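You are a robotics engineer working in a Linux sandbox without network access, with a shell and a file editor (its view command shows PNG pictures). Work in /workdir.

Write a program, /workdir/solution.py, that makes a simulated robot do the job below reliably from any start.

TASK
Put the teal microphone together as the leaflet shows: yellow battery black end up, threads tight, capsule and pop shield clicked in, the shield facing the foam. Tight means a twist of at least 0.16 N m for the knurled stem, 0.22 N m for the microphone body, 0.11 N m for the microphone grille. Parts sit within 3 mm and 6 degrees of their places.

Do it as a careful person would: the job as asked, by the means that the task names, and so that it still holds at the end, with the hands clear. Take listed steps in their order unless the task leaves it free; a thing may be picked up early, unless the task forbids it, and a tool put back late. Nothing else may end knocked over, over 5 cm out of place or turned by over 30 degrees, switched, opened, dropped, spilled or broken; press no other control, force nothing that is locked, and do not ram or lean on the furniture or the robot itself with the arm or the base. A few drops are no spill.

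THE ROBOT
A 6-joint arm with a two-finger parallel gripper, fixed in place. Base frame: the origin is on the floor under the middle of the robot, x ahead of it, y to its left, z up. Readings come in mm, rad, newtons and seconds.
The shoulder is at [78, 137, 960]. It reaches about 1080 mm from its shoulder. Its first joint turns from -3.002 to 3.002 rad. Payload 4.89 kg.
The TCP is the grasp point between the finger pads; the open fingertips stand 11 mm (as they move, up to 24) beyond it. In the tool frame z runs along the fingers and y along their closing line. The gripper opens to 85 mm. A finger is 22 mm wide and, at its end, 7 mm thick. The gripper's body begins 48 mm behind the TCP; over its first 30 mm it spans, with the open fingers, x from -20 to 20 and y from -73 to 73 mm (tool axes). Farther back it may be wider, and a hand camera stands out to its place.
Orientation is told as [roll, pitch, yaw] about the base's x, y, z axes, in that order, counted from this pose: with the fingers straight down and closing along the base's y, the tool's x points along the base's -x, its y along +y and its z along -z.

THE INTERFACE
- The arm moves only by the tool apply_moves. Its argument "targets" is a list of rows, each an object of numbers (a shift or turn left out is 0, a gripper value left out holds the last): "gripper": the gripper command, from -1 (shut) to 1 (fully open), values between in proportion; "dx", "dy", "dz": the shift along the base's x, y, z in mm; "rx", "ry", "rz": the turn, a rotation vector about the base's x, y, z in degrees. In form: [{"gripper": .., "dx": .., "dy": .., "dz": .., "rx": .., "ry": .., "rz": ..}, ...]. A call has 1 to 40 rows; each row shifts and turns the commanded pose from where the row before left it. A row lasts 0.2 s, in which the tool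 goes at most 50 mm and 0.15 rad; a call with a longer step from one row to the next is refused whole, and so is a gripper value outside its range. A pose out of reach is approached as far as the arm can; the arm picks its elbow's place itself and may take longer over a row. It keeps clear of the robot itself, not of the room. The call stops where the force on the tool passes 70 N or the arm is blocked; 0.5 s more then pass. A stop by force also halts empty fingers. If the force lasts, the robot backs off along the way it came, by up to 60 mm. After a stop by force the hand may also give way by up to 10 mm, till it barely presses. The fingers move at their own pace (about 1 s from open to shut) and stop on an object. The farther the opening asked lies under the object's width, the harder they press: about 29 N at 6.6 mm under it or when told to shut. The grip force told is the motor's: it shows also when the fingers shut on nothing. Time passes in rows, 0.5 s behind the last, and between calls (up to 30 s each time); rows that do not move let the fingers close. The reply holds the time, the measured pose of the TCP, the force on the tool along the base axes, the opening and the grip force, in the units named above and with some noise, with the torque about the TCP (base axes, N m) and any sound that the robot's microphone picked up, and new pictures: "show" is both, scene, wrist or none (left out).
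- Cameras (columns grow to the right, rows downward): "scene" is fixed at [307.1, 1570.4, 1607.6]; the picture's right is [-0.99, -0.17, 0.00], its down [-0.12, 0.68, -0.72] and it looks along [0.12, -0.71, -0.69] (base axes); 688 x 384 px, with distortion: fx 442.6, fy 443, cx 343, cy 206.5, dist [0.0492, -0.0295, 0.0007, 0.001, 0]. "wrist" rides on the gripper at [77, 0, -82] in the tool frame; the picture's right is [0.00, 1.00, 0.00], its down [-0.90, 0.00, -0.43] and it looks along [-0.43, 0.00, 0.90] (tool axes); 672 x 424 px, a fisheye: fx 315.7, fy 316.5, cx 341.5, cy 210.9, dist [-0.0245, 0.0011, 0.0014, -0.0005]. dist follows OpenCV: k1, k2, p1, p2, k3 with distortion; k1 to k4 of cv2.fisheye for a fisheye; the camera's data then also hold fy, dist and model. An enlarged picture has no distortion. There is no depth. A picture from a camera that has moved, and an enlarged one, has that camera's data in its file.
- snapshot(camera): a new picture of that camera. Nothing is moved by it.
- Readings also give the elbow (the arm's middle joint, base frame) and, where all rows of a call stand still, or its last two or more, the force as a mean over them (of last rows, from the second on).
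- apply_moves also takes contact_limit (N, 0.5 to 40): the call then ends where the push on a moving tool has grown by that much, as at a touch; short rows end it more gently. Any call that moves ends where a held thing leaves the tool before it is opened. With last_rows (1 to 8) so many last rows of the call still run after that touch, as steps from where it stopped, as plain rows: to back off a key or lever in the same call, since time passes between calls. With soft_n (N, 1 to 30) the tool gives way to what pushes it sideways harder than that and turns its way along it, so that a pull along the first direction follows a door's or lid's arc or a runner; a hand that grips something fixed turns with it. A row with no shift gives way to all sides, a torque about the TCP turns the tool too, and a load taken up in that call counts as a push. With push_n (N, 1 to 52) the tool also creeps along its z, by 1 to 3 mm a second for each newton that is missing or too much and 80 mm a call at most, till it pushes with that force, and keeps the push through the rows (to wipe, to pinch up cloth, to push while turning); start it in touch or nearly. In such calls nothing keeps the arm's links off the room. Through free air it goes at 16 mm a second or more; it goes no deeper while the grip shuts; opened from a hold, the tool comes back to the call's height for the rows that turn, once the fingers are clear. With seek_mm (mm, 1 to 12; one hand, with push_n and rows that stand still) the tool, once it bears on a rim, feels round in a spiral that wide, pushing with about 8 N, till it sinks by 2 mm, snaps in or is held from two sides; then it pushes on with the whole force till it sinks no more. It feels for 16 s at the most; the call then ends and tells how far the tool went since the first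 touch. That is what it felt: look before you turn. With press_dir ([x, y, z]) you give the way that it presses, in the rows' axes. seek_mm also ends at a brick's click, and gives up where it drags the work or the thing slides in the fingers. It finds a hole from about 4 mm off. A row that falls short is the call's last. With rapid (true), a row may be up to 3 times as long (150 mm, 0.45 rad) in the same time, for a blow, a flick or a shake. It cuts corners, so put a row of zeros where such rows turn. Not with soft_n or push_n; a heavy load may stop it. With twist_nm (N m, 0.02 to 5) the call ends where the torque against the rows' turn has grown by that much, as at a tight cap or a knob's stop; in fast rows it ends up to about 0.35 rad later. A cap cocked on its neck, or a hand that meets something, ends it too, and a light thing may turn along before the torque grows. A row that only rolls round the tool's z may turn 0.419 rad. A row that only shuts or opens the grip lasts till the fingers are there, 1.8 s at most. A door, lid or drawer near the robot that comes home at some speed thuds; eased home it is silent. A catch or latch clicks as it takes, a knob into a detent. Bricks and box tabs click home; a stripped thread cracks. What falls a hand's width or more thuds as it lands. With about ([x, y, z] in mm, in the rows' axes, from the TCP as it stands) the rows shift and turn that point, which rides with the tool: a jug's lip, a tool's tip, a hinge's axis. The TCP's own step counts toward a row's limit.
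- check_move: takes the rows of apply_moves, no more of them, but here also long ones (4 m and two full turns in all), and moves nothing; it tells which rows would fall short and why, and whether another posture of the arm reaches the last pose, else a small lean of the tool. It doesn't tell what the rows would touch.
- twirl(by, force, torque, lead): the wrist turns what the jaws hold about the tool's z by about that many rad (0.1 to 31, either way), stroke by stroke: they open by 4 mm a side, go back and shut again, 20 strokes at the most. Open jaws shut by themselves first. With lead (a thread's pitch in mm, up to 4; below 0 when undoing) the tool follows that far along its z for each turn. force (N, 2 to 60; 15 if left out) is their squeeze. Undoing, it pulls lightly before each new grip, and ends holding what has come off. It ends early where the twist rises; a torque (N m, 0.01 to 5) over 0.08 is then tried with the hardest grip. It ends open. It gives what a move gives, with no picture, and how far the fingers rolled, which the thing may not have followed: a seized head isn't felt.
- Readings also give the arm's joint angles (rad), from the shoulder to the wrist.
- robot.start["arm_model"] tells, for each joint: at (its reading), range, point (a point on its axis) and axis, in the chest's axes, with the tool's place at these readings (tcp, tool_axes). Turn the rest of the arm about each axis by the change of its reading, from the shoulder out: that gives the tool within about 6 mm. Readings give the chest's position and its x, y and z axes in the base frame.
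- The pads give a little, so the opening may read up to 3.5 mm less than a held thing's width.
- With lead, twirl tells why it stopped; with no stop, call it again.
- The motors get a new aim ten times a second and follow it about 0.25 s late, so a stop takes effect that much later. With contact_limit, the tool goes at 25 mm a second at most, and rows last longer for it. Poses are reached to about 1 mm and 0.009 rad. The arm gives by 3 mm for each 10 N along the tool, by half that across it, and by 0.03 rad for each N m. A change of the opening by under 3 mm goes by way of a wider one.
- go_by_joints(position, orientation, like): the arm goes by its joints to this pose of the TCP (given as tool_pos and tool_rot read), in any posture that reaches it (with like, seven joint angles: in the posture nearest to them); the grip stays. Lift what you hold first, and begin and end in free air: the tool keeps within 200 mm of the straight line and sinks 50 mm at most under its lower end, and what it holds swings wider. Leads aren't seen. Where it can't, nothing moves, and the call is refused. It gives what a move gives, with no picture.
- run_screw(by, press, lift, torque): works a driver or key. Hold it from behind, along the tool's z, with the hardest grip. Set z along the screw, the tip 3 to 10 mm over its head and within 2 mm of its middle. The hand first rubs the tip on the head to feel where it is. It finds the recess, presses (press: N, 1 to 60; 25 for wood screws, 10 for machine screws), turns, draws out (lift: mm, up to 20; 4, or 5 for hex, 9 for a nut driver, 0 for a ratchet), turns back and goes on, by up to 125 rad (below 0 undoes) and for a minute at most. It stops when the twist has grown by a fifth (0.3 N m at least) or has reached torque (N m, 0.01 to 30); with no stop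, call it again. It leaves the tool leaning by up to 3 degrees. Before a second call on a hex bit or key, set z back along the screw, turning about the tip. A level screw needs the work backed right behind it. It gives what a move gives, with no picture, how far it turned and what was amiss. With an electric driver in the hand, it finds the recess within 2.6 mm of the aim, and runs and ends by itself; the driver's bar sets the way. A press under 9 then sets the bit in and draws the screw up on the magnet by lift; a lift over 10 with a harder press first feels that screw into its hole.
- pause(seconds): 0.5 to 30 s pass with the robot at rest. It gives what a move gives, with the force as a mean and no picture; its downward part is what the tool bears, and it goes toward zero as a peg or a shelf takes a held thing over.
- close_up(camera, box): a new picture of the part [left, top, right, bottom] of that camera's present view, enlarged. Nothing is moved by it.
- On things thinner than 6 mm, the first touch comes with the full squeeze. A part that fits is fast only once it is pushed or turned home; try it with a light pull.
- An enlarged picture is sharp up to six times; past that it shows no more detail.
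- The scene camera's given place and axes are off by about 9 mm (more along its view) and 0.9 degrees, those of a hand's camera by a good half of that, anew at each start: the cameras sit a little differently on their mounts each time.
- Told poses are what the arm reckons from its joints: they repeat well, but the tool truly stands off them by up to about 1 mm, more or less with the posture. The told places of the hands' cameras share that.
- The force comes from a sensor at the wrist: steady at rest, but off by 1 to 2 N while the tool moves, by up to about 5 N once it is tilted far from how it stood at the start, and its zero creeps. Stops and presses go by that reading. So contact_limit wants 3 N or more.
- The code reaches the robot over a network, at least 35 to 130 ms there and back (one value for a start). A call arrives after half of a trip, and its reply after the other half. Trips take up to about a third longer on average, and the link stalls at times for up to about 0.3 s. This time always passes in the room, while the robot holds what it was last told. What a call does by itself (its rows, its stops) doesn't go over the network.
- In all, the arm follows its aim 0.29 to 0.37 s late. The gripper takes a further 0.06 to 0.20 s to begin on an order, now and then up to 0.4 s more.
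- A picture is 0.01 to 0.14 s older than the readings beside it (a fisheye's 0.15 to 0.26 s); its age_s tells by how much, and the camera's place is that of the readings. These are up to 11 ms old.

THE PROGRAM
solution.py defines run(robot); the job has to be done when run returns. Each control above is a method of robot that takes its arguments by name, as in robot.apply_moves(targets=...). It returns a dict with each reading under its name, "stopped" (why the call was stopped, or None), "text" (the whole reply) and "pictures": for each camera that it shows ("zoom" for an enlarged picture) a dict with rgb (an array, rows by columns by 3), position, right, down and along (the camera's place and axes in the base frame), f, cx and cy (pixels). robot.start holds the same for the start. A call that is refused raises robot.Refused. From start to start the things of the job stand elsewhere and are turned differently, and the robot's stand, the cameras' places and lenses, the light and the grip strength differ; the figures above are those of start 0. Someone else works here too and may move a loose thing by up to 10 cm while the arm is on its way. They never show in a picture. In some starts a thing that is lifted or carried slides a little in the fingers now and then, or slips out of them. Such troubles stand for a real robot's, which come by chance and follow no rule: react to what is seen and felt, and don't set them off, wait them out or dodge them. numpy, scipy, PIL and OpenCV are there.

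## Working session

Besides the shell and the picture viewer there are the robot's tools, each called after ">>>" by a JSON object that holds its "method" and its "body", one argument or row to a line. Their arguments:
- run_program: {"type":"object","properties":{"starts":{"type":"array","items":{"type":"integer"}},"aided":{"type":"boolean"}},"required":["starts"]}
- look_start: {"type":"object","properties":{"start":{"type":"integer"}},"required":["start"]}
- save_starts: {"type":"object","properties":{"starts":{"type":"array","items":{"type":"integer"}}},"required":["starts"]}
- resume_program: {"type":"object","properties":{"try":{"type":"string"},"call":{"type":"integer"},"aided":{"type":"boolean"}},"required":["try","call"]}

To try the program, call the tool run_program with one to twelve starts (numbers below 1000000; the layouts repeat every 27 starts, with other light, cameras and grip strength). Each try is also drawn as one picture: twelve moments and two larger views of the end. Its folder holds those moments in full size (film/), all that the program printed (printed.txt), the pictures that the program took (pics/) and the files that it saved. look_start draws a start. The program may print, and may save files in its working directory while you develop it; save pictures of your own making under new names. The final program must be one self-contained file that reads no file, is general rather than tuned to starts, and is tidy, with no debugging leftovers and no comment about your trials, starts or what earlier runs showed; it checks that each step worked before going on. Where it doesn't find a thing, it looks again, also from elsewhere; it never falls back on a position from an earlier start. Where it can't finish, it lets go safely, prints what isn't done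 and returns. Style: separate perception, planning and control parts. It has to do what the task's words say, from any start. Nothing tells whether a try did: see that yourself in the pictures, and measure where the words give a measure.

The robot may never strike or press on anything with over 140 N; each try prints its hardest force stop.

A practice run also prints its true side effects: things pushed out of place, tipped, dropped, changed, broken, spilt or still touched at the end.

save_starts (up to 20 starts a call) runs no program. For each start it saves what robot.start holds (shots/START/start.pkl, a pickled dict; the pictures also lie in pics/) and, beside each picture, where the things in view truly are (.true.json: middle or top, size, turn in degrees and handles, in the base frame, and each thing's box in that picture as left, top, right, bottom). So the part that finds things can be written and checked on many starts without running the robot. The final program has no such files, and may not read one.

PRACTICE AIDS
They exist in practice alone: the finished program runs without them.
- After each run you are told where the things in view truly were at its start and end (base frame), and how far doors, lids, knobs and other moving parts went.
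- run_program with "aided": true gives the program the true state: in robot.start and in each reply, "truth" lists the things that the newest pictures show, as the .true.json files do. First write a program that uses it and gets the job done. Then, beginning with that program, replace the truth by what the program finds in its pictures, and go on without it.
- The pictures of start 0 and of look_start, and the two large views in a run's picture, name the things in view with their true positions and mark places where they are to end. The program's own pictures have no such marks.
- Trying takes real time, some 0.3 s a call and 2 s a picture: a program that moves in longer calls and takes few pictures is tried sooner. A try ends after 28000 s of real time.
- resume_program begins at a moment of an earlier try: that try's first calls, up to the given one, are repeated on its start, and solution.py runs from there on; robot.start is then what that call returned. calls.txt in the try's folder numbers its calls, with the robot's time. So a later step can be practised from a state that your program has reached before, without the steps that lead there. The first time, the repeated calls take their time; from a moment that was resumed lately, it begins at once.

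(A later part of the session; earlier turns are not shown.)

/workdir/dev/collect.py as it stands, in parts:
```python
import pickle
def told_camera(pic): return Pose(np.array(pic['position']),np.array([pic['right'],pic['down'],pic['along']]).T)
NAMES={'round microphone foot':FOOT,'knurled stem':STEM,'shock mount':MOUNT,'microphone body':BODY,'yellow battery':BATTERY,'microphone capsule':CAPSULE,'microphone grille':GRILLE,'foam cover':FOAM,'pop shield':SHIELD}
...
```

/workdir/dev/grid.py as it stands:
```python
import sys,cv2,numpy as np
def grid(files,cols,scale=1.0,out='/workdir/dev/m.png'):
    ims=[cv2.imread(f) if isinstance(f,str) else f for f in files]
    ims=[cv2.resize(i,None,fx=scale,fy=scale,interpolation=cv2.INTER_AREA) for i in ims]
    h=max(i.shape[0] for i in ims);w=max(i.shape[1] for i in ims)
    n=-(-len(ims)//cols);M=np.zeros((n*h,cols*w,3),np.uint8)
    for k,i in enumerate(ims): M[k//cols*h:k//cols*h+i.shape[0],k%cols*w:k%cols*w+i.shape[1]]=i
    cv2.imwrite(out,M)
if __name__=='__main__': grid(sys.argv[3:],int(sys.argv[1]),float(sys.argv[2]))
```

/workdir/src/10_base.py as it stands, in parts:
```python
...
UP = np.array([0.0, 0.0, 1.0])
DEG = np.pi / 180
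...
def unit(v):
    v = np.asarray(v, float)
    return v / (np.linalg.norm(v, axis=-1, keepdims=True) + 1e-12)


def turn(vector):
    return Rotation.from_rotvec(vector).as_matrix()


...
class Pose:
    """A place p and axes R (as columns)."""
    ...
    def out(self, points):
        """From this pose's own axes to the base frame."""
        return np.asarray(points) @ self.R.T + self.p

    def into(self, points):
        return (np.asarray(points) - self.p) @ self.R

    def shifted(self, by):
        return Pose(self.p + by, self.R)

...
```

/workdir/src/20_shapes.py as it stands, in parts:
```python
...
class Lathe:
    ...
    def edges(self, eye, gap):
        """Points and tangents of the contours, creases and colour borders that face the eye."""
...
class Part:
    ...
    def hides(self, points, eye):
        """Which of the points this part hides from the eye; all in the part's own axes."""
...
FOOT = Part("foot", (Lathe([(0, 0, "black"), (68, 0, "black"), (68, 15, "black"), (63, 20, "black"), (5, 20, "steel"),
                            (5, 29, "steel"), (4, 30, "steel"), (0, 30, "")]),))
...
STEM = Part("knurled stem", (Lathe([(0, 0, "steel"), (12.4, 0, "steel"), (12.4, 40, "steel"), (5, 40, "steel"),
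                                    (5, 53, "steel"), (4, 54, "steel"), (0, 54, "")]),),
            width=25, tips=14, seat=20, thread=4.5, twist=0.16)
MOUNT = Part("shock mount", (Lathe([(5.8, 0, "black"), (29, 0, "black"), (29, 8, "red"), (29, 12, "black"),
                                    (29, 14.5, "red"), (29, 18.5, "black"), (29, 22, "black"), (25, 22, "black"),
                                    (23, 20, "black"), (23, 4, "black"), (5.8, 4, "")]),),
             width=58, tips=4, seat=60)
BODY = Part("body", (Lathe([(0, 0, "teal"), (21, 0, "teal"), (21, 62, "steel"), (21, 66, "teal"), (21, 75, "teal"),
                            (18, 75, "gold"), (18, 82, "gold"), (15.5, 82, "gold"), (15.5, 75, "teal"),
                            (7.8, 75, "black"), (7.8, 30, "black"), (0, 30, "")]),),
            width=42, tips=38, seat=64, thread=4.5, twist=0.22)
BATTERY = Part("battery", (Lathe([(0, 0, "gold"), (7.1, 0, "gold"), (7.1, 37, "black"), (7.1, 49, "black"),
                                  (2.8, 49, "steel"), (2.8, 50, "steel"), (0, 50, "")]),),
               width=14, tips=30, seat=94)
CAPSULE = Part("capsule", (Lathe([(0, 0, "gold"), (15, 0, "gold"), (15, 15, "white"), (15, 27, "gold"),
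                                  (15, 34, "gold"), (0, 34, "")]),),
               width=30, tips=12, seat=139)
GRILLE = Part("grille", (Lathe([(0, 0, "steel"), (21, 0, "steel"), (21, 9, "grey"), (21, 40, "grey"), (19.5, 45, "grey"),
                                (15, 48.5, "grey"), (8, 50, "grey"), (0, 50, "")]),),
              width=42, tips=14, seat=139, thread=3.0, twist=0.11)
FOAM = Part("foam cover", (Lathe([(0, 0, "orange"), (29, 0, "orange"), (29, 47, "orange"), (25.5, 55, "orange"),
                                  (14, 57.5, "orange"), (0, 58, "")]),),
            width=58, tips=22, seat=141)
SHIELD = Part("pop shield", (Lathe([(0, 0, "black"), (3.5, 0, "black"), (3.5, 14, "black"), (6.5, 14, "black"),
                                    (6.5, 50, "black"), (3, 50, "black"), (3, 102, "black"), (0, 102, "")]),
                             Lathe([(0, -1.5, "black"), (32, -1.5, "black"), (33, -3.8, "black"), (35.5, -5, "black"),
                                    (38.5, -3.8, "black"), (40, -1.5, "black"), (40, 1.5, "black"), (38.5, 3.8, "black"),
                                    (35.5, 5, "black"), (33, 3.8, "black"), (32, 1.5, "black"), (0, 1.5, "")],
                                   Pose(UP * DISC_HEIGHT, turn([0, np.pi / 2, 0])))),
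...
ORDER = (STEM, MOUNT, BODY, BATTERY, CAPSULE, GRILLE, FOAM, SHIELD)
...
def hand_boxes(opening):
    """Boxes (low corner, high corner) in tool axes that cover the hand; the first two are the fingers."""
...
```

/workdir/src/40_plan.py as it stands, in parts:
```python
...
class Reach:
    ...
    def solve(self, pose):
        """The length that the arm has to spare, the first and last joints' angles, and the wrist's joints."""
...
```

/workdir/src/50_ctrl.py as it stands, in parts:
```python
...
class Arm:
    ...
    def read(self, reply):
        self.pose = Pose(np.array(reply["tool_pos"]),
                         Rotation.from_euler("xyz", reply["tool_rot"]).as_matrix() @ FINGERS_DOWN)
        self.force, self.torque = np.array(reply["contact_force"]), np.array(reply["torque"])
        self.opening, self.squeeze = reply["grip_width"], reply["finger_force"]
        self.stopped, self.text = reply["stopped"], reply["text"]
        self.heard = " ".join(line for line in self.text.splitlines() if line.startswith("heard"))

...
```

>>> {"method": "run_program", "body": {
  "starts": [0,2,4,6,9,13],
  "aided": true
}}

```text
start 0: the program ran to its end; ended at 223 s after 185 calls; force stops 0; side effects: none; picture: runs/009_start0/film.png
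truly, at the start (base frame, mm): round microphone foot middle [482.0, 604.0, 778.0], turned -50.0 degrees; shock mount middle [571.0, 710.0, 771.0], turned -146.0 degrees; yellow battery middle [641.0, 395.0, 785.0], turned 2.0 degrees; foam cover middle [360.0, 765.0, 789.0], turned 146.0 degrees; knurled stem middle [629.0, 641.0, 787.0], turned 12.0 degrees; microphone body middle [304.0, 704.0, 801.0], turned 100.0 degrees; microphone capsule middle [591.0, 442.0, 777.0], turned -72.0 degrees; microphone grille middle [437.0, 807.0, 785.0], turned -150.0 degrees; pop shield middle [733.0, 474.0, 855.0], turned 30.0 degrees
truly, at the end (base frame, mm): round microphone foot middle [482.0, 604.0, 778.0], turned -50.0 degrees; shock mount middle [571.0, 710.0, 771.0], turned -150.0 degrees; yellow battery middle [641.0, 395.0, 785.0], turned 2.0 degrees; foam cover middle [360.0, 765.0, 789.0], turned 146.0 degrees; knurled stem middle [630.0, 640.0, 787.0], turned 13.0 degrees; microphone body middle [305.0, 703.0, 801.0], turned 100.0 degrees; microphone capsule middle [591.0, 441.0, 777.0], turned -72.0 degrees; microphone grille middle [438.0, 806.0, 785.0], turned -150.0 degrees; pop shield middle [733.0, 474.0, 855.0], turned 30.0 degrees; wooden parts holder middle [710.0, 465.0, 770.0], turned -60.0 degrees; marker pen middle [788.0, 577.0, 769.0], turned -37.0 degrees; usb stick middle [679.0, 693.0, 764.0], turned -25.0 degrees; gamepad charging plate middle [997.0, 545.0, 766.0], turned -45.0 degrees; battery charger middle [855.0, 729.0, 773.0], turned -45.0 degrees; white rechargeable battery middle [763.0, 784.0, 770.0], turned -36.0 degrees; mug middle [1068.0, 319.0, 807.0], turned -75.0 degrees
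truly, parts that move: racing game case lid turns from 0 (shut) to 115 (open) degrees: 115 at the start, 115 to 115 on the way, 115 at the end; puzzle game case lid turns from 0 (shut) to 115 (open) degrees: 108 at the start, 108 to 108 on the way, 108 at the end
knurled stem 24 0 0; shock mount 25 0 20;    over slid [ 0.7 -0.3  4.7] tilt 0 w 55.9 26.9    [482.0, 603.0, 866.0]
   back slid [ 0.  -0.1  5.1] tilt 0 w 55.9 26.6    [571.0, 710.0, 816.0]
body 23 15 30;    back slid [ 2.9  0.1 10.3] tilt 0 w 40.3 28.3    [304.0, 703.0, 840.0]
battery 23 0 0; capsule 24 0 40; grille 21 0 0; foam cover 17 15 120; pop shield 40 20 65;

start 2: the program ran to its end; ended at 229 s after 185 calls; force stops 0; side effects: none; picture: runs/009_start2/film.png
truly, at the start (base frame, mm): round microphone foot middle [400.0, 684.0, 778.0], turned 158.0 degrees; shock mount middle [518.0, 588.0, 771.0], turned -45.0 degrees; yellow battery middle [563.0, 635.0, 785.0], turned -175.0 degrees; foam cover middle [332.0, 842.0, 789.0], turned -46.0 degrees; knurled stem middle [182.0, 760.0, 787.0], turned 53.0 degrees; microphone body middle [231.0, 833.0, 801.0], turned -109.0 degrees; microphone capsule middle [636.0, 497.0, 777.0], turned -141.0 degrees; microphone grille middle [243.0, 738.0, 785.0], turned -98.0 degrees; pop shield middle [530.0, 457.0, 855.0], turned 30.0 degrees
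truly, at the end (base frame, mm): round microphone foot middle [400.0, 684.0, 778.0], turned 158.0 degrees; shock mount middle [518.0, 588.0, 771.0], turned -44.0 degrees; yellow battery middle [564.0, 635.0, 785.0], turned -175.0 degrees; foam cover middle [332.0, 843.0, 789.0], turned -45.0 degrees; knurled stem middle [182.0, 760.0, 787.0], turned 54.0 degrees; microphone body middle [231.0, 833.0, 801.0], turned -109.0 degrees; microphone capsule middle [636.0, 497.0, 777.0], turned -141.0 degrees; microphone grille middle [243.0, 738.0, 785.0], turned -98.0 degrees; pop shield middle [530.0, 457.0, 855.0], turned 30.0 degrees; wooden parts holder middle [507.0, 448.0, 770.0], turned -61.0 degrees; marker pen middle [647.0, 647.0, 769.0], turned -37.0 degrees; usb stick middle [537.0, 764.0, 764.0], turned -25.0 degrees; gamepad charging plate middle [856.0, 615.0, 766.0], turned -45.0 degrees; mug middle [926.0, 389.0, 807.0], turned -75.0 degrees
truly, parts that move: racing game case lid turns from 0 (shut) to 115 (open) degrees: 115 at the start, 115 to 115 on the way, 115 at the end; puzzle game case lid turns from 0 (shut) to 115 (open) degrees: 108 at the start, 108 to 108 on the way, 108 at the end
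knurled stem 17 0 -60; shock mount 20 0 0; body 25 15 40; battery 24 0 0; capsule 28 0 0; grille 24 0 60; foam cover 20 0 0; pop shield 40 20 56;

start 4: the program ran to its end; ended at 224 s after 193 calls; force stops 0; side effects: none; picture: runs/009_start4/film.png
truly, at the start (base frame, mm): round microphone foot middle [578.0, 678.0, 778.0], turned 33.0 degrees; shock mount middle [649.0, 542.0, 771.0], turned 109.0 degrees; yellow battery middle [791.0, 549.0, 785.0], turned 34.0 degrees; foam cover middle [468.0, 811.0, 789.0], turned -105.0 degrees; knurled stem middle [701.0, 622.0, 787.0], turned -77.0 degrees; microphone body middle [388.0, 717.0, 801.0], turned 60.0 degrees; microphone capsule middle [589.0, 472.0, 777.0], turned 129.0 degrees; microphone grille middle [450.0, 625.0, 785.0], turned 11.0 degrees; pop shield middle [745.0, 435.0, 855.0], turned 23.0 degrees; wooden parts holder middle [720.0, 429.0, 770.0], turned -67.0 degrees
truly, at the end (base frame, mm): round microphone foot middle [578.0, 678.0, 778.0], turned 33.0 degrees; shock mount middle [649.0, 542.0, 771.0], turned 109.0 degrees; yellow battery middle [792.0, 549.0, 785.0], turned 34.0 degrees; foam cover middle [469.0, 811.0, 789.0], turned -105.0 degrees; knurled stem middle [702.0, 622.0, 787.0], turned -77.0 degrees; microphone body middle [294.0, 746.0, 801.0], turned 57.0 degrees; microphone capsule middle [589.0, 472.0, 777.0], turned 131.0 degrees; microphone grille middle [450.0, 625.0, 785.0], turned 11.0 degrees; pop shield middle [771.0, 371.0, 794.0], turned 23.0 degrees; wooden parts holder middle [720.0, 429.0, 770.0], turned -67.0 degrees; marker pen middle [824.0, 612.0, 769.0], turned -37.0 degrees; usb stick middle [714.0, 728.0, 764.0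], turned -25.0 degrees; gamepad charging plate middle [1032.0, 580.0, 766.0], turned -45.0 degrees; mug middle [1103.0, 354.0, 807.0], turned -75.0 degrees; battery charger middle [891.0, 764.0, 773.0], turned -45.0 degrees
truly, parts that move: racing game case lid turns from 0 (shut) to 115 (open) degrees: 115 at the start, 115 to 115 on the way, 115 at the end; puzzle game case lid turns from 0 (shut) to 115 (open) degrees: 108 at the start, 108 to 108 on the way, 108 at the end
knurled stem 31 15 0; shock mount 34 0 0; body 28 0 0;   MOVED near [388. 717. 760.] [315. 740. 760.]
body 20 30 10;   MOVED far [315. 740. 760.] [293. 746. 760.]
body 25 30 0; battery 21 15 -40; capsule 40 0 0;    over slid [ 0.3 -0.7  2.8] tilt 0 w 29.2 26.5    [578.0, 677.0, 952.0]
   back slid [-0.1 -0.1  3.2] tilt 0 w 29.2 26.8    [589.0, 472.0, 824.0]
grille 40 0 0; foam cover 26 15 0; pop shield 40 20 60;    back slid [ 2.  -0.1  7.4] tilt 3 w 8.0 27.3    [745.0, 436.0, 897.0]
   end [771.0, 371.0, 794.0] 84

start 6: the program ran to its end; ended at 226 s after 185 calls; force stops 0; side effects: none; picture: runs/009_start6/film.png
truly, at the start (base frame, mm): round microphone foot middle [618.0, 620.0, 778.0], turned 27.0 degrees; shock mount middle [772.0, 540.0, 771.0], turned 17.0 degrees; yellow battery middle [528.0, 510.0, 785.0], turned 79.0 degrees; foam cover middle [428.0, 766.0, 789.0], turned -39.0 degrees; knurled stem middle [471.0, 641.0, 787.0], turned -138.0 degrees; microphone body middle [355.0, 716.0, 801.0], turned 47.0 degrees; microphone capsule middle [723.0, 488.0, 777.0], turned 128.0 degrees; microphone grille middle [486.0, 714.0, 785.0], turned 122.0 degrees; pop shield middle [763.0, 394.0, 855.0], turned 57.0 degrees
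truly, at the end (base frame, mm): round microphone foot middle [618.0, 620.0, 778.0], turned 27.0 degrees; shock mount middle [772.0, 540.0, 771.0], turned 17.0 degrees; yellow battery middle [528.0, 510.0, 785.0], turned 79.0 degrees; foam cover middle [427.0, 766.0, 789.0], turned -38.0 degrees; knurled stem middle [471.0, 642.0, 787.0], turned -138.0 degrees; microphone body middle [355.0, 717.0, 801.0], turned 43.0 degrees; microphone capsule middle [723.0, 488.0, 777.0], turned 128.0 degrees; microphone grille middle [486.0, 714.0, 785.0], turned 122.0 degrees; pop shield middle [763.0, 394.0, 855.0], turned 57.0 degrees; wooden parts holder middle [746.0, 375.0, 770.0], turned -33.0 degrees; marker pen middle [859.0, 576.0, 769.0], turned -37.0 degrees; usb stick middle [750.0, 693.0, 764.0], turned -25.0 degrees; gamepad charging plate middle [1068.0, 544.0, 766.0], turned -45.0 degrees; mug middle [1138.0, 318.0, 807.0], turned -75.0 degrees; battery charger middle [926.0, 728.0, 773.0], turned -45.0 degrees
truly, parts that move: racing game case lid turns from 0 (shut) to 115 (open) degrees: 115 at the start, 115 to 115 on the way, 115 at the end; puzzle game case lid turns from 0 (shut) to 115 (open) degrees: 108 at the start, 108 to 108 on the way, 108 at the end
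knurled stem 25 0 0; shock mount 19 0 0; body 20 30 40; battery 40 0 0; capsule 18 0 20; grille 25 0 70; foam cover 20 15 120; pop shield 40 20 -81;

start 9: the program ran to its end; ended at 218 s after 185 calls; force stops 0; side effects: none; picture: runs/009_start9/film.png
truly, at the start (base frame, mm): round microphone foot middle [503.0, 672.0, 778.0], turned 46.0 degrees; shock mount middle [539.0, 513.0, 771.0], turned 79.0 degrees; yellow battery middle [457.0, 559.0, 785.0], turned -13.0 degrees; foam cover middle [337.0, 799.0, 789.0], turned 126.0 degrees; knurled stem middle [366.0, 599.0, 787.0], turned 111.0 degrees; microphone body middle [393.0, 752.0, 801.0], turned -126.0 degrees; microphone capsule middle [606.0, 398.0, 777.0], turned 130.0 degrees; microphone grille middle [342.0, 699.0, 785.0], turned 125.0 degrees; pop shield middle [703.0, 475.0, 855.0], turned 75.0 degrees
truly, at the end (base frame, mm): round microphone foot middle [503.0, 672.0, 778.0], turned 46.0 degrees; shock mount middle [540.0, 514.0, 771.0], turned 80.0 degrees; yellow battery middle [457.0, 559.0, 785.0], turned -13.0 degrees; foam cover middle [337.0, 799.0, 789.0], turned 125.0 degrees; knurled stem middle [365.0, 599.0, 787.0], turned 112.0 degrees; microphone body middle [393.0, 752.0, 801.0], turned -126.0 degrees; microphone capsule middle [606.0, 398.0, 777.0], turned 130.0 degrees; microphone grille middle [341.0, 699.0, 785.0], turned 125.0 degrees; pop shield middle [704.0, 474.0, 855.0], turned 75.0 degrees; wooden parts holder middle [694.0, 451.0, 770.0], turned -15.0 degrees; marker pen middle [753.0, 612.0, 769.0], turned -37.0 degrees; usb stick middle [643.0, 728.0, 764.0], turned -25.0 degrees; gamepad charging plate middle [962.0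, 580.0, 766.0], turned -45.0 degrees; battery charger middle [820.0, 764.0, 773.0], turned -45.0 degrees; mug middle [1032.0, 354.0, 807.0], turned -75.0 degrees; white rechargeable battery middle [728.0, 819.0, 770.0], turned -36.0 degrees
truly, parts that move: racing game case lid turns from 0 (shut) to 115 (open) degrees: 115 at the start, 115 to 115 on the way, 115 at the end; puzzle game case lid turns from 0 (shut) to 115 (open) degrees: 108 at the start, 108 to 108 on the way, 108 at the end
knurled stem 40 0 0; shock mount 21 0 -20; body 18 0 -60; battery 36 0 0; capsule 24 0 0; grille 27 0 0; foam cover 14 0 50; pop shield 40 20 -72;

start 13: the program ran to its end; ended at 211 s after 185 calls; force stops 0; side effects: none; picture: runs/009_start13/film.png
truly, at the start (base frame, mm): round microphone foot middle [410.0, 715.0, 778.0], turned -42.0 degrees; shock mount middle [559.0, 650.0, 771.0], turned 101.0 degrees; yellow battery middle [334.0, 623.0, 785.0], turned -153.0 degrees; foam cover middle [328.0, 908.0, 789.0], turned -61.0 degrees; knurled stem middle [254.0, 769.0, 787.0], turned -141.0 degrees; microphone body middle [243.0, 839.0, 801.0], turned 35.0 degrees; microphone capsule middle [480.0, 799.0, 777.0], turned 75.0 degrees; microphone grille middle [335.0, 809.0, 785.0], turned -131.0 degrees; pop shield middle [582.0, 528.0, 855.0], turned 63.0 degrees; wooden parts holder middle [568.0, 507.0, 770.0], turned -26.0 degrees
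truly, at the end (base frame, mm): round microphone foot middle [410.0, 715.0, 778.0], turned -42.0 degrees; shock mount middle [558.0, 650.0, 771.0], turned 101.0 degrees; yellow battery middle [334.0, 624.0, 785.0], turned -151.0 degrees; foam cover middle [327.0, 907.0, 789.0], turned -61.0 degrees; knurled stem middle [252.0, 769.0, 787.0], turned -140.0 degrees; microphone body middle [243.0, 840.0, 801.0], turned 35.0 degrees; microphone capsule middle [480.0, 799.0, 777.0], turned 75.0 degrees; microphone grille middle [334.0, 808.0, 785.0], turned -134.0 degrees; pop shield middle [583.0, 528.0, 855.0], turned 63.0 degrees; wooden parts holder middle [568.0, 508.0, 770.0], turned -27.0 degrees; marker pen middle [682.0, 682.0, 769.0], turned -37.0 degrees; usb stick middle [573.0, 799.0, 764.0], turned -25.0 degrees; gamepad charging plate middle [891.0, 651.0, 766.0], turned -45.0 degrees; battery charger middle [750.0, 834.0, 773.0], turned -45.0 degrees; mug middle [962.0, 424.0, 807.0], turned -75.0 degrees; white rechargeable battery middle [657.0, 889.0, 770.0], turned -36.0 degrees
truly, parts that move: racing game case lid turns from 0 (shut) to 115 (open) degrees: 115 at the start, 115 to 115 on the way, 115 at the end; puzzle game case lid turns from 0 (shut) to 115 (open) degrees: 108 at the start, 108 to 108 on the way, 108 at the end
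knurled stem 23 0 10; shock mount 26 0 -10; body 22 0 70; battery 40 0 0; capsule 30 15 0; grille 27 0 50; foam cover 23 15 10;    back slid [ 0.2 -0.3 -5.7] tilt 2 w 55.9 29.2    [327.0, 906.0, 844.0]
pop shield 40 20 89;
```

```bash
cd /workdir; cat > src/30_see.py <<'E'
# ======================================================================== perception

def told_camera(picture):
    axes = np.array([picture["right"], picture["down"], picture["along"]]).T
    return Pose(np.array(picture["position"], float), Rotation.from_matrix(axes).as_matrix())


def to_pixels(lens, points):
    """Where points, given in a camera's own axes, show in its picture."""
    x, y, z = np.moveaxis(points, -1, 0)
    radius = np.hypot(x, y) + 1e-9
    if lens.get("model") == "fisheye":
        angle = np.arctan2(radius, z)
        scale = angle * np.polyval([*lens["dist"][3::-1], 1], angle ** 2) / radius
    else:
        scale = 1 / np.maximum(z, 1.0)
        if lens.get("model") == "radial":
            scale = scale * np.polyval([*lens["dist"][1::-1], 1], np.minimum(radius * scale, 1.5) ** 2)
    return np.stack([lens["f"] * x * scale + lens["cx"], lens.get("fy", lens["f"]) * y * scale + lens["cy"]], axis=-1)


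def sample(image, pixels):
    """The image's values at these pixels, 0 outside it."""
    flat = np.float32(np.clip(pixels, -9, 9999)).reshape(-1, 2)
    padded = np.resize(flat, (len(flat) // 1024 + 1, 1024, 2))
    values = cv2.remap(image, padded, None, cv2.INTER_LINEAR).reshape(-1, *image.shape[2:])[:len(flat)]
    return values.reshape(*pixels.shape[:-1], *image.shape[2:])


class View:
    """One picture, with the camera's pose, and the hand (its pose and opening) if that may be in the way."""

    def __init__(self, picture, camera, hand=None, white=None):
        self.lens = {key: picture[key] for key in ("f", "fy", "cx", "cy", "dist", "model") if key in picture}
        self.camera, self.hand = camera, hand
        self.rgb = picture["rgb"].astype(np.float32)
        self.size = np.array(self.rgb.shape[1::-1])
        self.white = self.desk_colour() if white is None else white
        blur = 0.7 if "model" in picture else 1.4
        self.tone = cv2.GaussianBlur(np.sqrt((self.rgb + 6) / self.white), (0, 0), blur)
        gx, gy = (cv2.Scharr(self.tone, -1, dx, 1 - dx) * (blur / 32) for dx in (1, 0))
        self.slopes = np.dstack([gx, gy])
        power = (gx ** 2 + gy ** 2).sum(axis=2)
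        self.floor = max(0.008, 3 * float(np.sqrt(np.percentile(power[::3, ::3], 35))))
        self.grain = np.dstack([(gx ** 2 - gy ** 2).sum(axis=2), 2 * (gx * gy).sum(axis=2)]) / (
            power + self.floor ** 2)[..., None]

    def desk_colour(self):
        """The desk is the large bright surface without colour; it sets white balance and exposure."""
        pixels = self.rgb[::4, ::4].reshape(-1, 3)
        level = pixels.mean(axis=1)
        plain = (np.ptp(pixels, axis=1) < 0.3 * level) & (level > 0.6 * np.percentile(level, 90))
        return np.median(pixels[plain] if plain.any() else pixels, axis=0) + 1

    def pixels(self, points, camera=None):
        return to_pixels(self.lens, (camera or self.camera).into(points))

    def scale(self, point):
        """Pixels per mm near a point."""
        return self.lens["f"] / np.linalg.norm(point - self.camera.p)

    def shows(self, points):
        """Which points are in the frame and not behind the hand."""
        pixels = self.pixels(points)
        shown = ((pixels > 2) & (pixels < self.size - 3)).all(axis=-1) & (self.camera.into(points)[..., 2] > 20)
        if "model" in self.lens:
            shown &= np.abs(pixels - self.size / 2) ** 2 @ [1, 1] < (0.5 * self.size[0] - 6) ** 2
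        if self.hand:
            tool, opening = self.hand
            eye = tool.into(self.camera.p)
            rays = tool.into(points) - eye + 1e-9
            for box in hand_boxes(opening)[:7]:
                a, b = (box[0] - eye) / rays, (box[1] - eye) / rays
                shown &= np.minimum(a, b).max(axis=-1) > np.minimum(np.maximum(a, b).min(axis=-1), 1.0)
        return shown

    def outline(self, part, place, gap=None):
        """Points (in the part's axes) on the part's edges as seen from here, and their normals in the picture."""
        eye = place.into(self.camera.p)
        gap = gap or max(1.0, np.sqrt(part.radius * max(part.radius, part.height)) / 14)
        points, tangents = (np.vstack(group) for group in zip(*(solid.edges(eye, gap) for solid in part.solids)))
        free = ~part.hides(points, eye)
        points, tangents = points[free], tangents[free]
        along = unit(self.pixels(place.out(points + 0.1 * tangents)) - self.pixels(place.out(points)))
        return points, along[:, ::-1] * [1, -1]

    def edge_support(self, points, normals):
        """For each point, from -1 to 1, how well an edge in the picture runs across its normal."""
        doubled = np.stack([normals[:, 0] ** 2 - normals[:, 1] ** 2, 2 * normals[:, 0] * normals[:, 1]], axis=-1)
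        return (sample(self.grain, self.pixels(points)) * doubled).sum(axis=-1)

    def nearest_edges(self, pixels, normals, reach):
        """For each pixel, the place of the best edge within `reach` pixels along its normal, and a weight."""
        steps = np.linspace(-reach, reach, 2 * int(reach) + 7)
        slopes = sample(self.slopes, pixels[:, None] + steps[:, None] * normals[:, None])
        strength = np.linalg.norm(slopes[..., :3] * normals[:, None, :1] + slopes[..., 3:] * normals[:, None, 1:], axis=2)
        left, middle, right = strength[:, :-2], strength[:, 1:-1], strength[:, 2:]
        merit = middle / (middle + 2 * self.floor) * ((middle >= left) & (middle > right))
        best = np.argmax(merit * (1 - 0.6 * (steps[1:-1] / reach) ** 2), axis=1)
        left, middle, right, merit = (v[np.arange(len(best)), best] for v in (left, middle, right, merit))
        between = np.clip(0.5 * (left - right) / (left - 2 * middle + right - 1e-9), -0.5, 0.5)
        return pixels + (steps[best + 1] + between * (steps[1] - steps[0]))[:, None] * normals, merit


def fit_edges(sights, spread, reaches=(2.0, 1.0, 0.7)):
    """Finds the parameters that lay model edges on picture edges.

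    sights(parameters) lists (view, camera pose, part, part's place); `spread` is how far each parameter is
    expected to stand from 0. Gives the parameters and the share of the edges that were then found in place.
    """
    spread = np.array(spread, float)
    x = np.zeros(len(spread))
    for reach in reaches:
        matches = []
        for view, camera, part, place in sights(x * spread):
            view.camera = camera
            points, normals = view.outline(part, place)
            shown = view.shows(place.out(points))
            points, normals, scale = points[shown], normals[shown], view.scale(place.out(UP * part.height / 2))
            found, merit = view.nearest_edges(view.pixels(place.out(points)), normals, max(1.5, reach * scale))
            matches.append((points, normals, found, merit, max(0.25 * scale, 0.4)))

        def misses(x):
            return np.concatenate([((view.pixels(place.out(points), camera) - found) * normals).sum(axis=1) / tolerance
                                   for (view, camera, _, place), (points, normals, found, _, tolerance)
                                   in zip(sights(x * spread), matches)])

        merits = np.concatenate([match[3] for match in matches])
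        if len(merits) < 12:
            return x * spread, 0.0
        for _ in range(5):
            miss = misses(x)
            weights = merits / (1 + (miss / reach) ** 2)
            slope = np.array([misses(x + step) - miss for step in 1e-3 * np.eye(len(x))]).T / 1e-3
            x = x - np.linalg.solve(slope.T @ (slope * weights[:, None]) + np.eye(len(x)), slope.T @ (weights * miss) + x)
    return x * spread, float(np.mean((np.abs(misses(x)) < 2) & (merits > 0.25)))


def best_shift(views, part, place, shifts):
    """Of these shifts of a part, the one with the most edge support, and that support."""
    total, count = 0.0, 0
    for view in views:
        points, normals = view.outline(part, place)
        points = place.out(points)
        shown = view.shows(points)
        total = total + view.edge_support(points[shown] + shifts[:, None], normals[shown]).sum(axis=1)
        count += shown.sum()
    best = np.argmax(total)
    return shifts[best], total[best] / max(count, 20)


def grid(first, second, span, step):
    """Shifts within `span` along two directions."""
    a, b = np.meshgrid(*[np.arange(-span, span + step / 2, step)] * 2)
    return np.outer(a, first) + np.outer(b, second)


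EAST, NORTH = np.eye(3)[:2]


def fit_level(views, part, place, span):
    """Fits a part's place at a known height. Gives the place and the share of its edges that were found."""
    place = place.shifted(best_shift(views, part, place, grid(EAST, NORTH, span, max(0.5, span / 24)))[0])
    x, share = fit_edges(lambda x: [(v, v.camera, part, place.shifted([*x, 0])) for v in views], [3, 3])
    return place.shifted([*x, 0]), share


def calibrate(views, foot):
    """Finds the wrist camera's mounting error (in its own axes) and the foot's place from views all round it."""
    told = [view.camera for view in views]
    seen = [fit_level([view], FOOT, foot, 16)[0] for view in views]

    def unpack(x):
        return Pose(x[:3], turn(x[3:6])), foot.shifted(x[6:])

    def gaps(x):
        error, place = unpack(x * spread)
        rays = [unit((camera @ error).into(place.p + UP * 20)) - unit(camera.into(sighted.p + UP * 20))
                for camera, sighted in zip(told, seen)]
        return np.r_[np.concatenate(rays) / 0.002, x]

    def sights(x):
        error, place = unpack(rough + x)
        return [(view, camera @ error, FOOT, place) for view, camera in zip(views, told)]

    spread = np.array([4, 4, 4, 0.008, 0.008, 0.008, 15, 15, 10])
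    rough = least_squares(gaps, np.zeros(9), loss="soft_l1").x * spread
    x, share = fit_edges(sights, spread, (2.5, 1.5, 1.0, 0.7))
    return *unpack(rough + x), share


E
cat > dev/common.py <<'E'
import sys,pickle,glob,os,time
sys.path.insert(0,'/workdir/dev')
from grid import grid as montage
exec(''.join(open(f).read() for f in sorted(glob.glob('/workdir/src/[1-5]*.py'))))
NAMES={'round microphone foot':FOOT,'knurled stem':STEM,'shock mount':MOUNT,'microphone body':BODY,'yellow battery':BATTERY,'microphone capsule':CAPSULE,'microphone grille':GRILLE,'foam cover':FOAM,'pop shield':SHIELD}
INV={v:k for k,v in NAMES.items()}; BYN={p.name:p for p in INV}
SETS=sorted(glob.glob('/workdir/runs/00[89]_*/data.pkl'))
def load(f): return pickle.load(open(f,'rb'))
def sid(f): return f.split('start')[-1].split('/')[0]
def tplace(d,part):
    t=d['truth'][INV[part]]; return Pose(np.array(t['centre'])-UP*t['size'][2]/2,turn(UP*t['yaw']*DEG))
def mkview(d,err=None,white=None):
    c=told_camera(d['pic']); return View(d['pic'],c@err if err else c,(Pose(*d['tool']),d['w']),white)
def draw(v,part,place,im=None,col=(0,255,0)):
    im=np.ascontiguousarray(np.uint8(255*(v.rgb/255)**.7)[:,:,::-1]) if im is None else im
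    pts,n=v.outline(part,place); P=place.out(pts); s=v.shows(P)
    for u,ok in zip(v.pixels(P),s): cv2.circle(im,tuple(np.int32(u*16)),20,col if ok else (0,0,255),-1,cv2.LINE_AA,4)
    return im
def cal(f):
    e=pickle.load(open(f'/workdir/dev/cal{sid(f)}.pkl','rb')); return Pose(*e[:2]),e[2]
np.set_printoptions(suppress=True,linewidth=200)
E
cat > dev/t_cal.py <<'E'
from common import *
ims=[]
for f in SETS:
    D,st=load(f); C=[d for d in D if d['tag']=='calib']; V=[mkview(d) for d in C]; t=time.time()
    F=tplace(C[0],FOOT); err,pl,sh=calibrate(V,F.shifted([3,-3,0]))
    print(sid(f),len(V),err.p.round(1),np.degrees(Rotation.from_matrix(err.R).as_rotvec()).round(2),(pl.p-F.p).round(2),round(sh,2),'each',[float(np.linalg.norm(fit_level([v],FOOT,pl,2)[0].p-pl.p).round(2)) for v in V],round(time.time()-t,1),round(V[0].floor,3))
    pickle.dump((err.p,err.R,pl.p),open(f'/workdir/dev/cal{sid(f)}.pkl','wb'))
    if len(ims)<3: ims+=[draw(v,FOOT,pl) for v in (V[0],V[3],V[4])]
montage(ims,3,.85)
E
cd dev; python3 t_cal.py
```

```text
1 6 [ 2.5  6.6 -2.2] [-0.29 -0.25 -0.09] [ 0.43 -0.78 -0.18] 0.86 each [0.04, 0.04, 0.06, 0.68, 0.11, 0.05] 0.4 0.01
11 6 [-0.8  2.9  8.8] [-0.47  0.08 -0.34] [ 0.14  0.05 -0.76] 0.8 each [0.06, 0.14, 0.06, 0.5, 0.08, 0.84] 0.3 0.009
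0 6 [2.  0.6 2.4] [-0.3  -0.04 -0.4 ] [-0.69 -0.1  -1.13] 0.83 each [0.05, 0.01, 0.04, 0.74, 0.02, 0.07] 0.3 0.008
13 6 [-2.6  0.7  4. ] [ 0.26 -0.06  0.02] [ 0.06 -0.61 -2.49] 0.86 each [0.15, 0.09, 0.13, 0.74, 0.24, 0.16] 0.3 0.008
2 6 [ 0.1 -2.3 -0.5] [ 0.93 -0.08 -0.06] [-0.9  -0.02 -1.92] 0.85 each [0.03, 0.05, 0.1, 0.56, 0.19, 0.07] 0.4 0.008
4 6 [ 0.1 -0.8  7.4] [-0.23  0.03  0.12] [ 0.46 -0.4  -0.66] 0.85 each [0.14, 0.17, 0.03, 0.41, 0.02, 0.06] 0.4 0.01
6 6 [ 1.7 -2.1  1.9] [ 0.25 -0.55 -0.49] [-0.42  0.09 -1.63] 0.85 each [0.27, 0.2, 0.15, 0.9, 0.32, 0.2] 0.3 0.009
9 6 [-3.4  3.7  4. ] [-0.17 -0.39  0.3 ] [-0.05  0.69 -0.49] 0.87 each [0.04, 0.1, 0.07, 0.52, 0.14, 0.16] 0.4 0.012
```

View /workdir/dev/m.png

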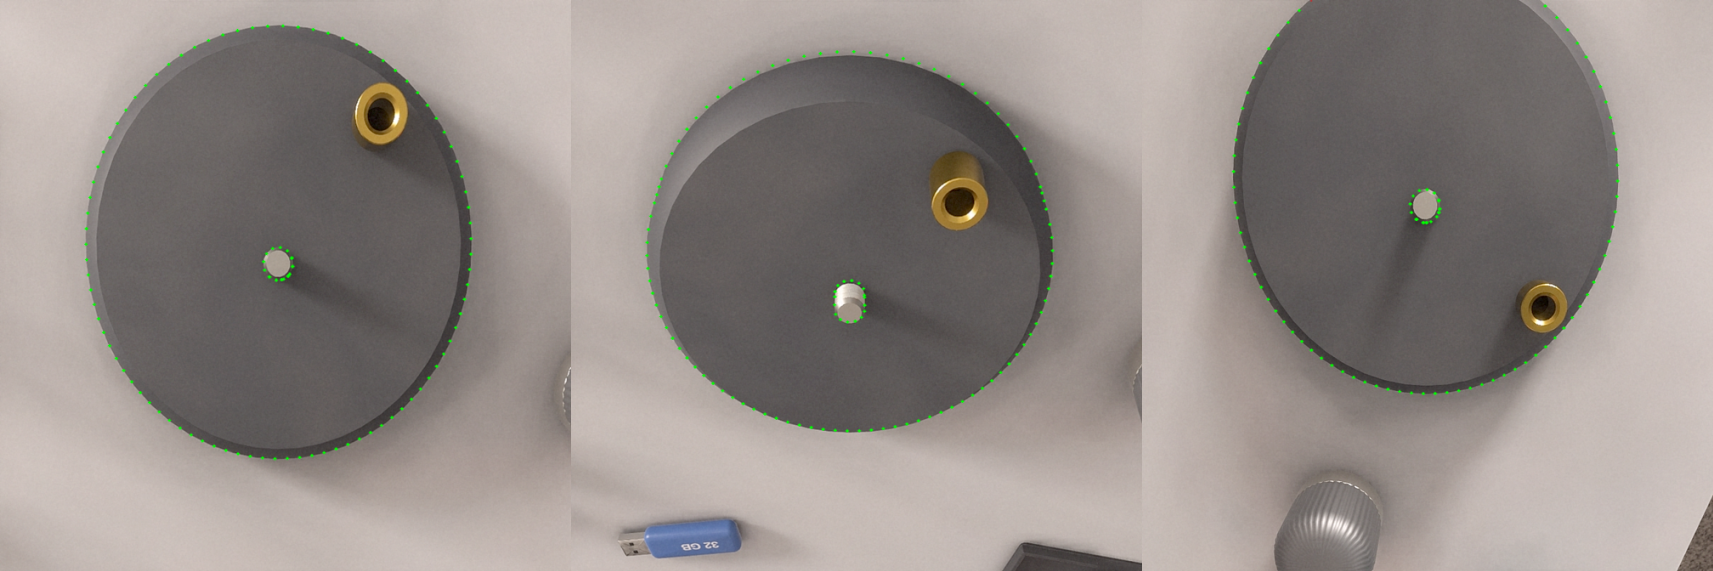

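```bash
cd /workdir/dev; cat > t_ov.py <<'E'
from common import *
f=SETS[int(sys.argv[1])]; tag=sys.argv[2]
D,st=load(f); err,fp=cal(f); ims=[]
for part in ORDER:
    d=[d for d in D if d['tag']==tag+' '+part.name][-1]; v=mkview(d,err); P=tplace(d,part)
    if part is SHIELD: P=Pose(np.r_[P.p[:2],766],P.R)
    else: P=Pose(np.r_[P.p[:2],760])
    pl,sh=fit_level([v],part,P,3); print(part.name,(pl.p-P.p).round(2),round(sh,2))
    ims.append(draw(v,part,pl))
montage(ims,4,.72)
E
python3 t_ov.py 0 near
```

```text
knurled stem [0.11 0.4  0.  ] 0.86
shock mount [ 0.58 -0.64  0.  ] 0.94
body [0.86 0.41 0.  ] 0.9
battery [0.36 0.74 0.  ] 0.91
capsule [ 1.03 -2.11  0.  ] 0.99
grille [0.65 0.8  0.  ] 0.92
foam cover [ 0.91 -0.21  0.  ] 0.84
pop shield [-0.18  1.84  0.  ] 0.43
```

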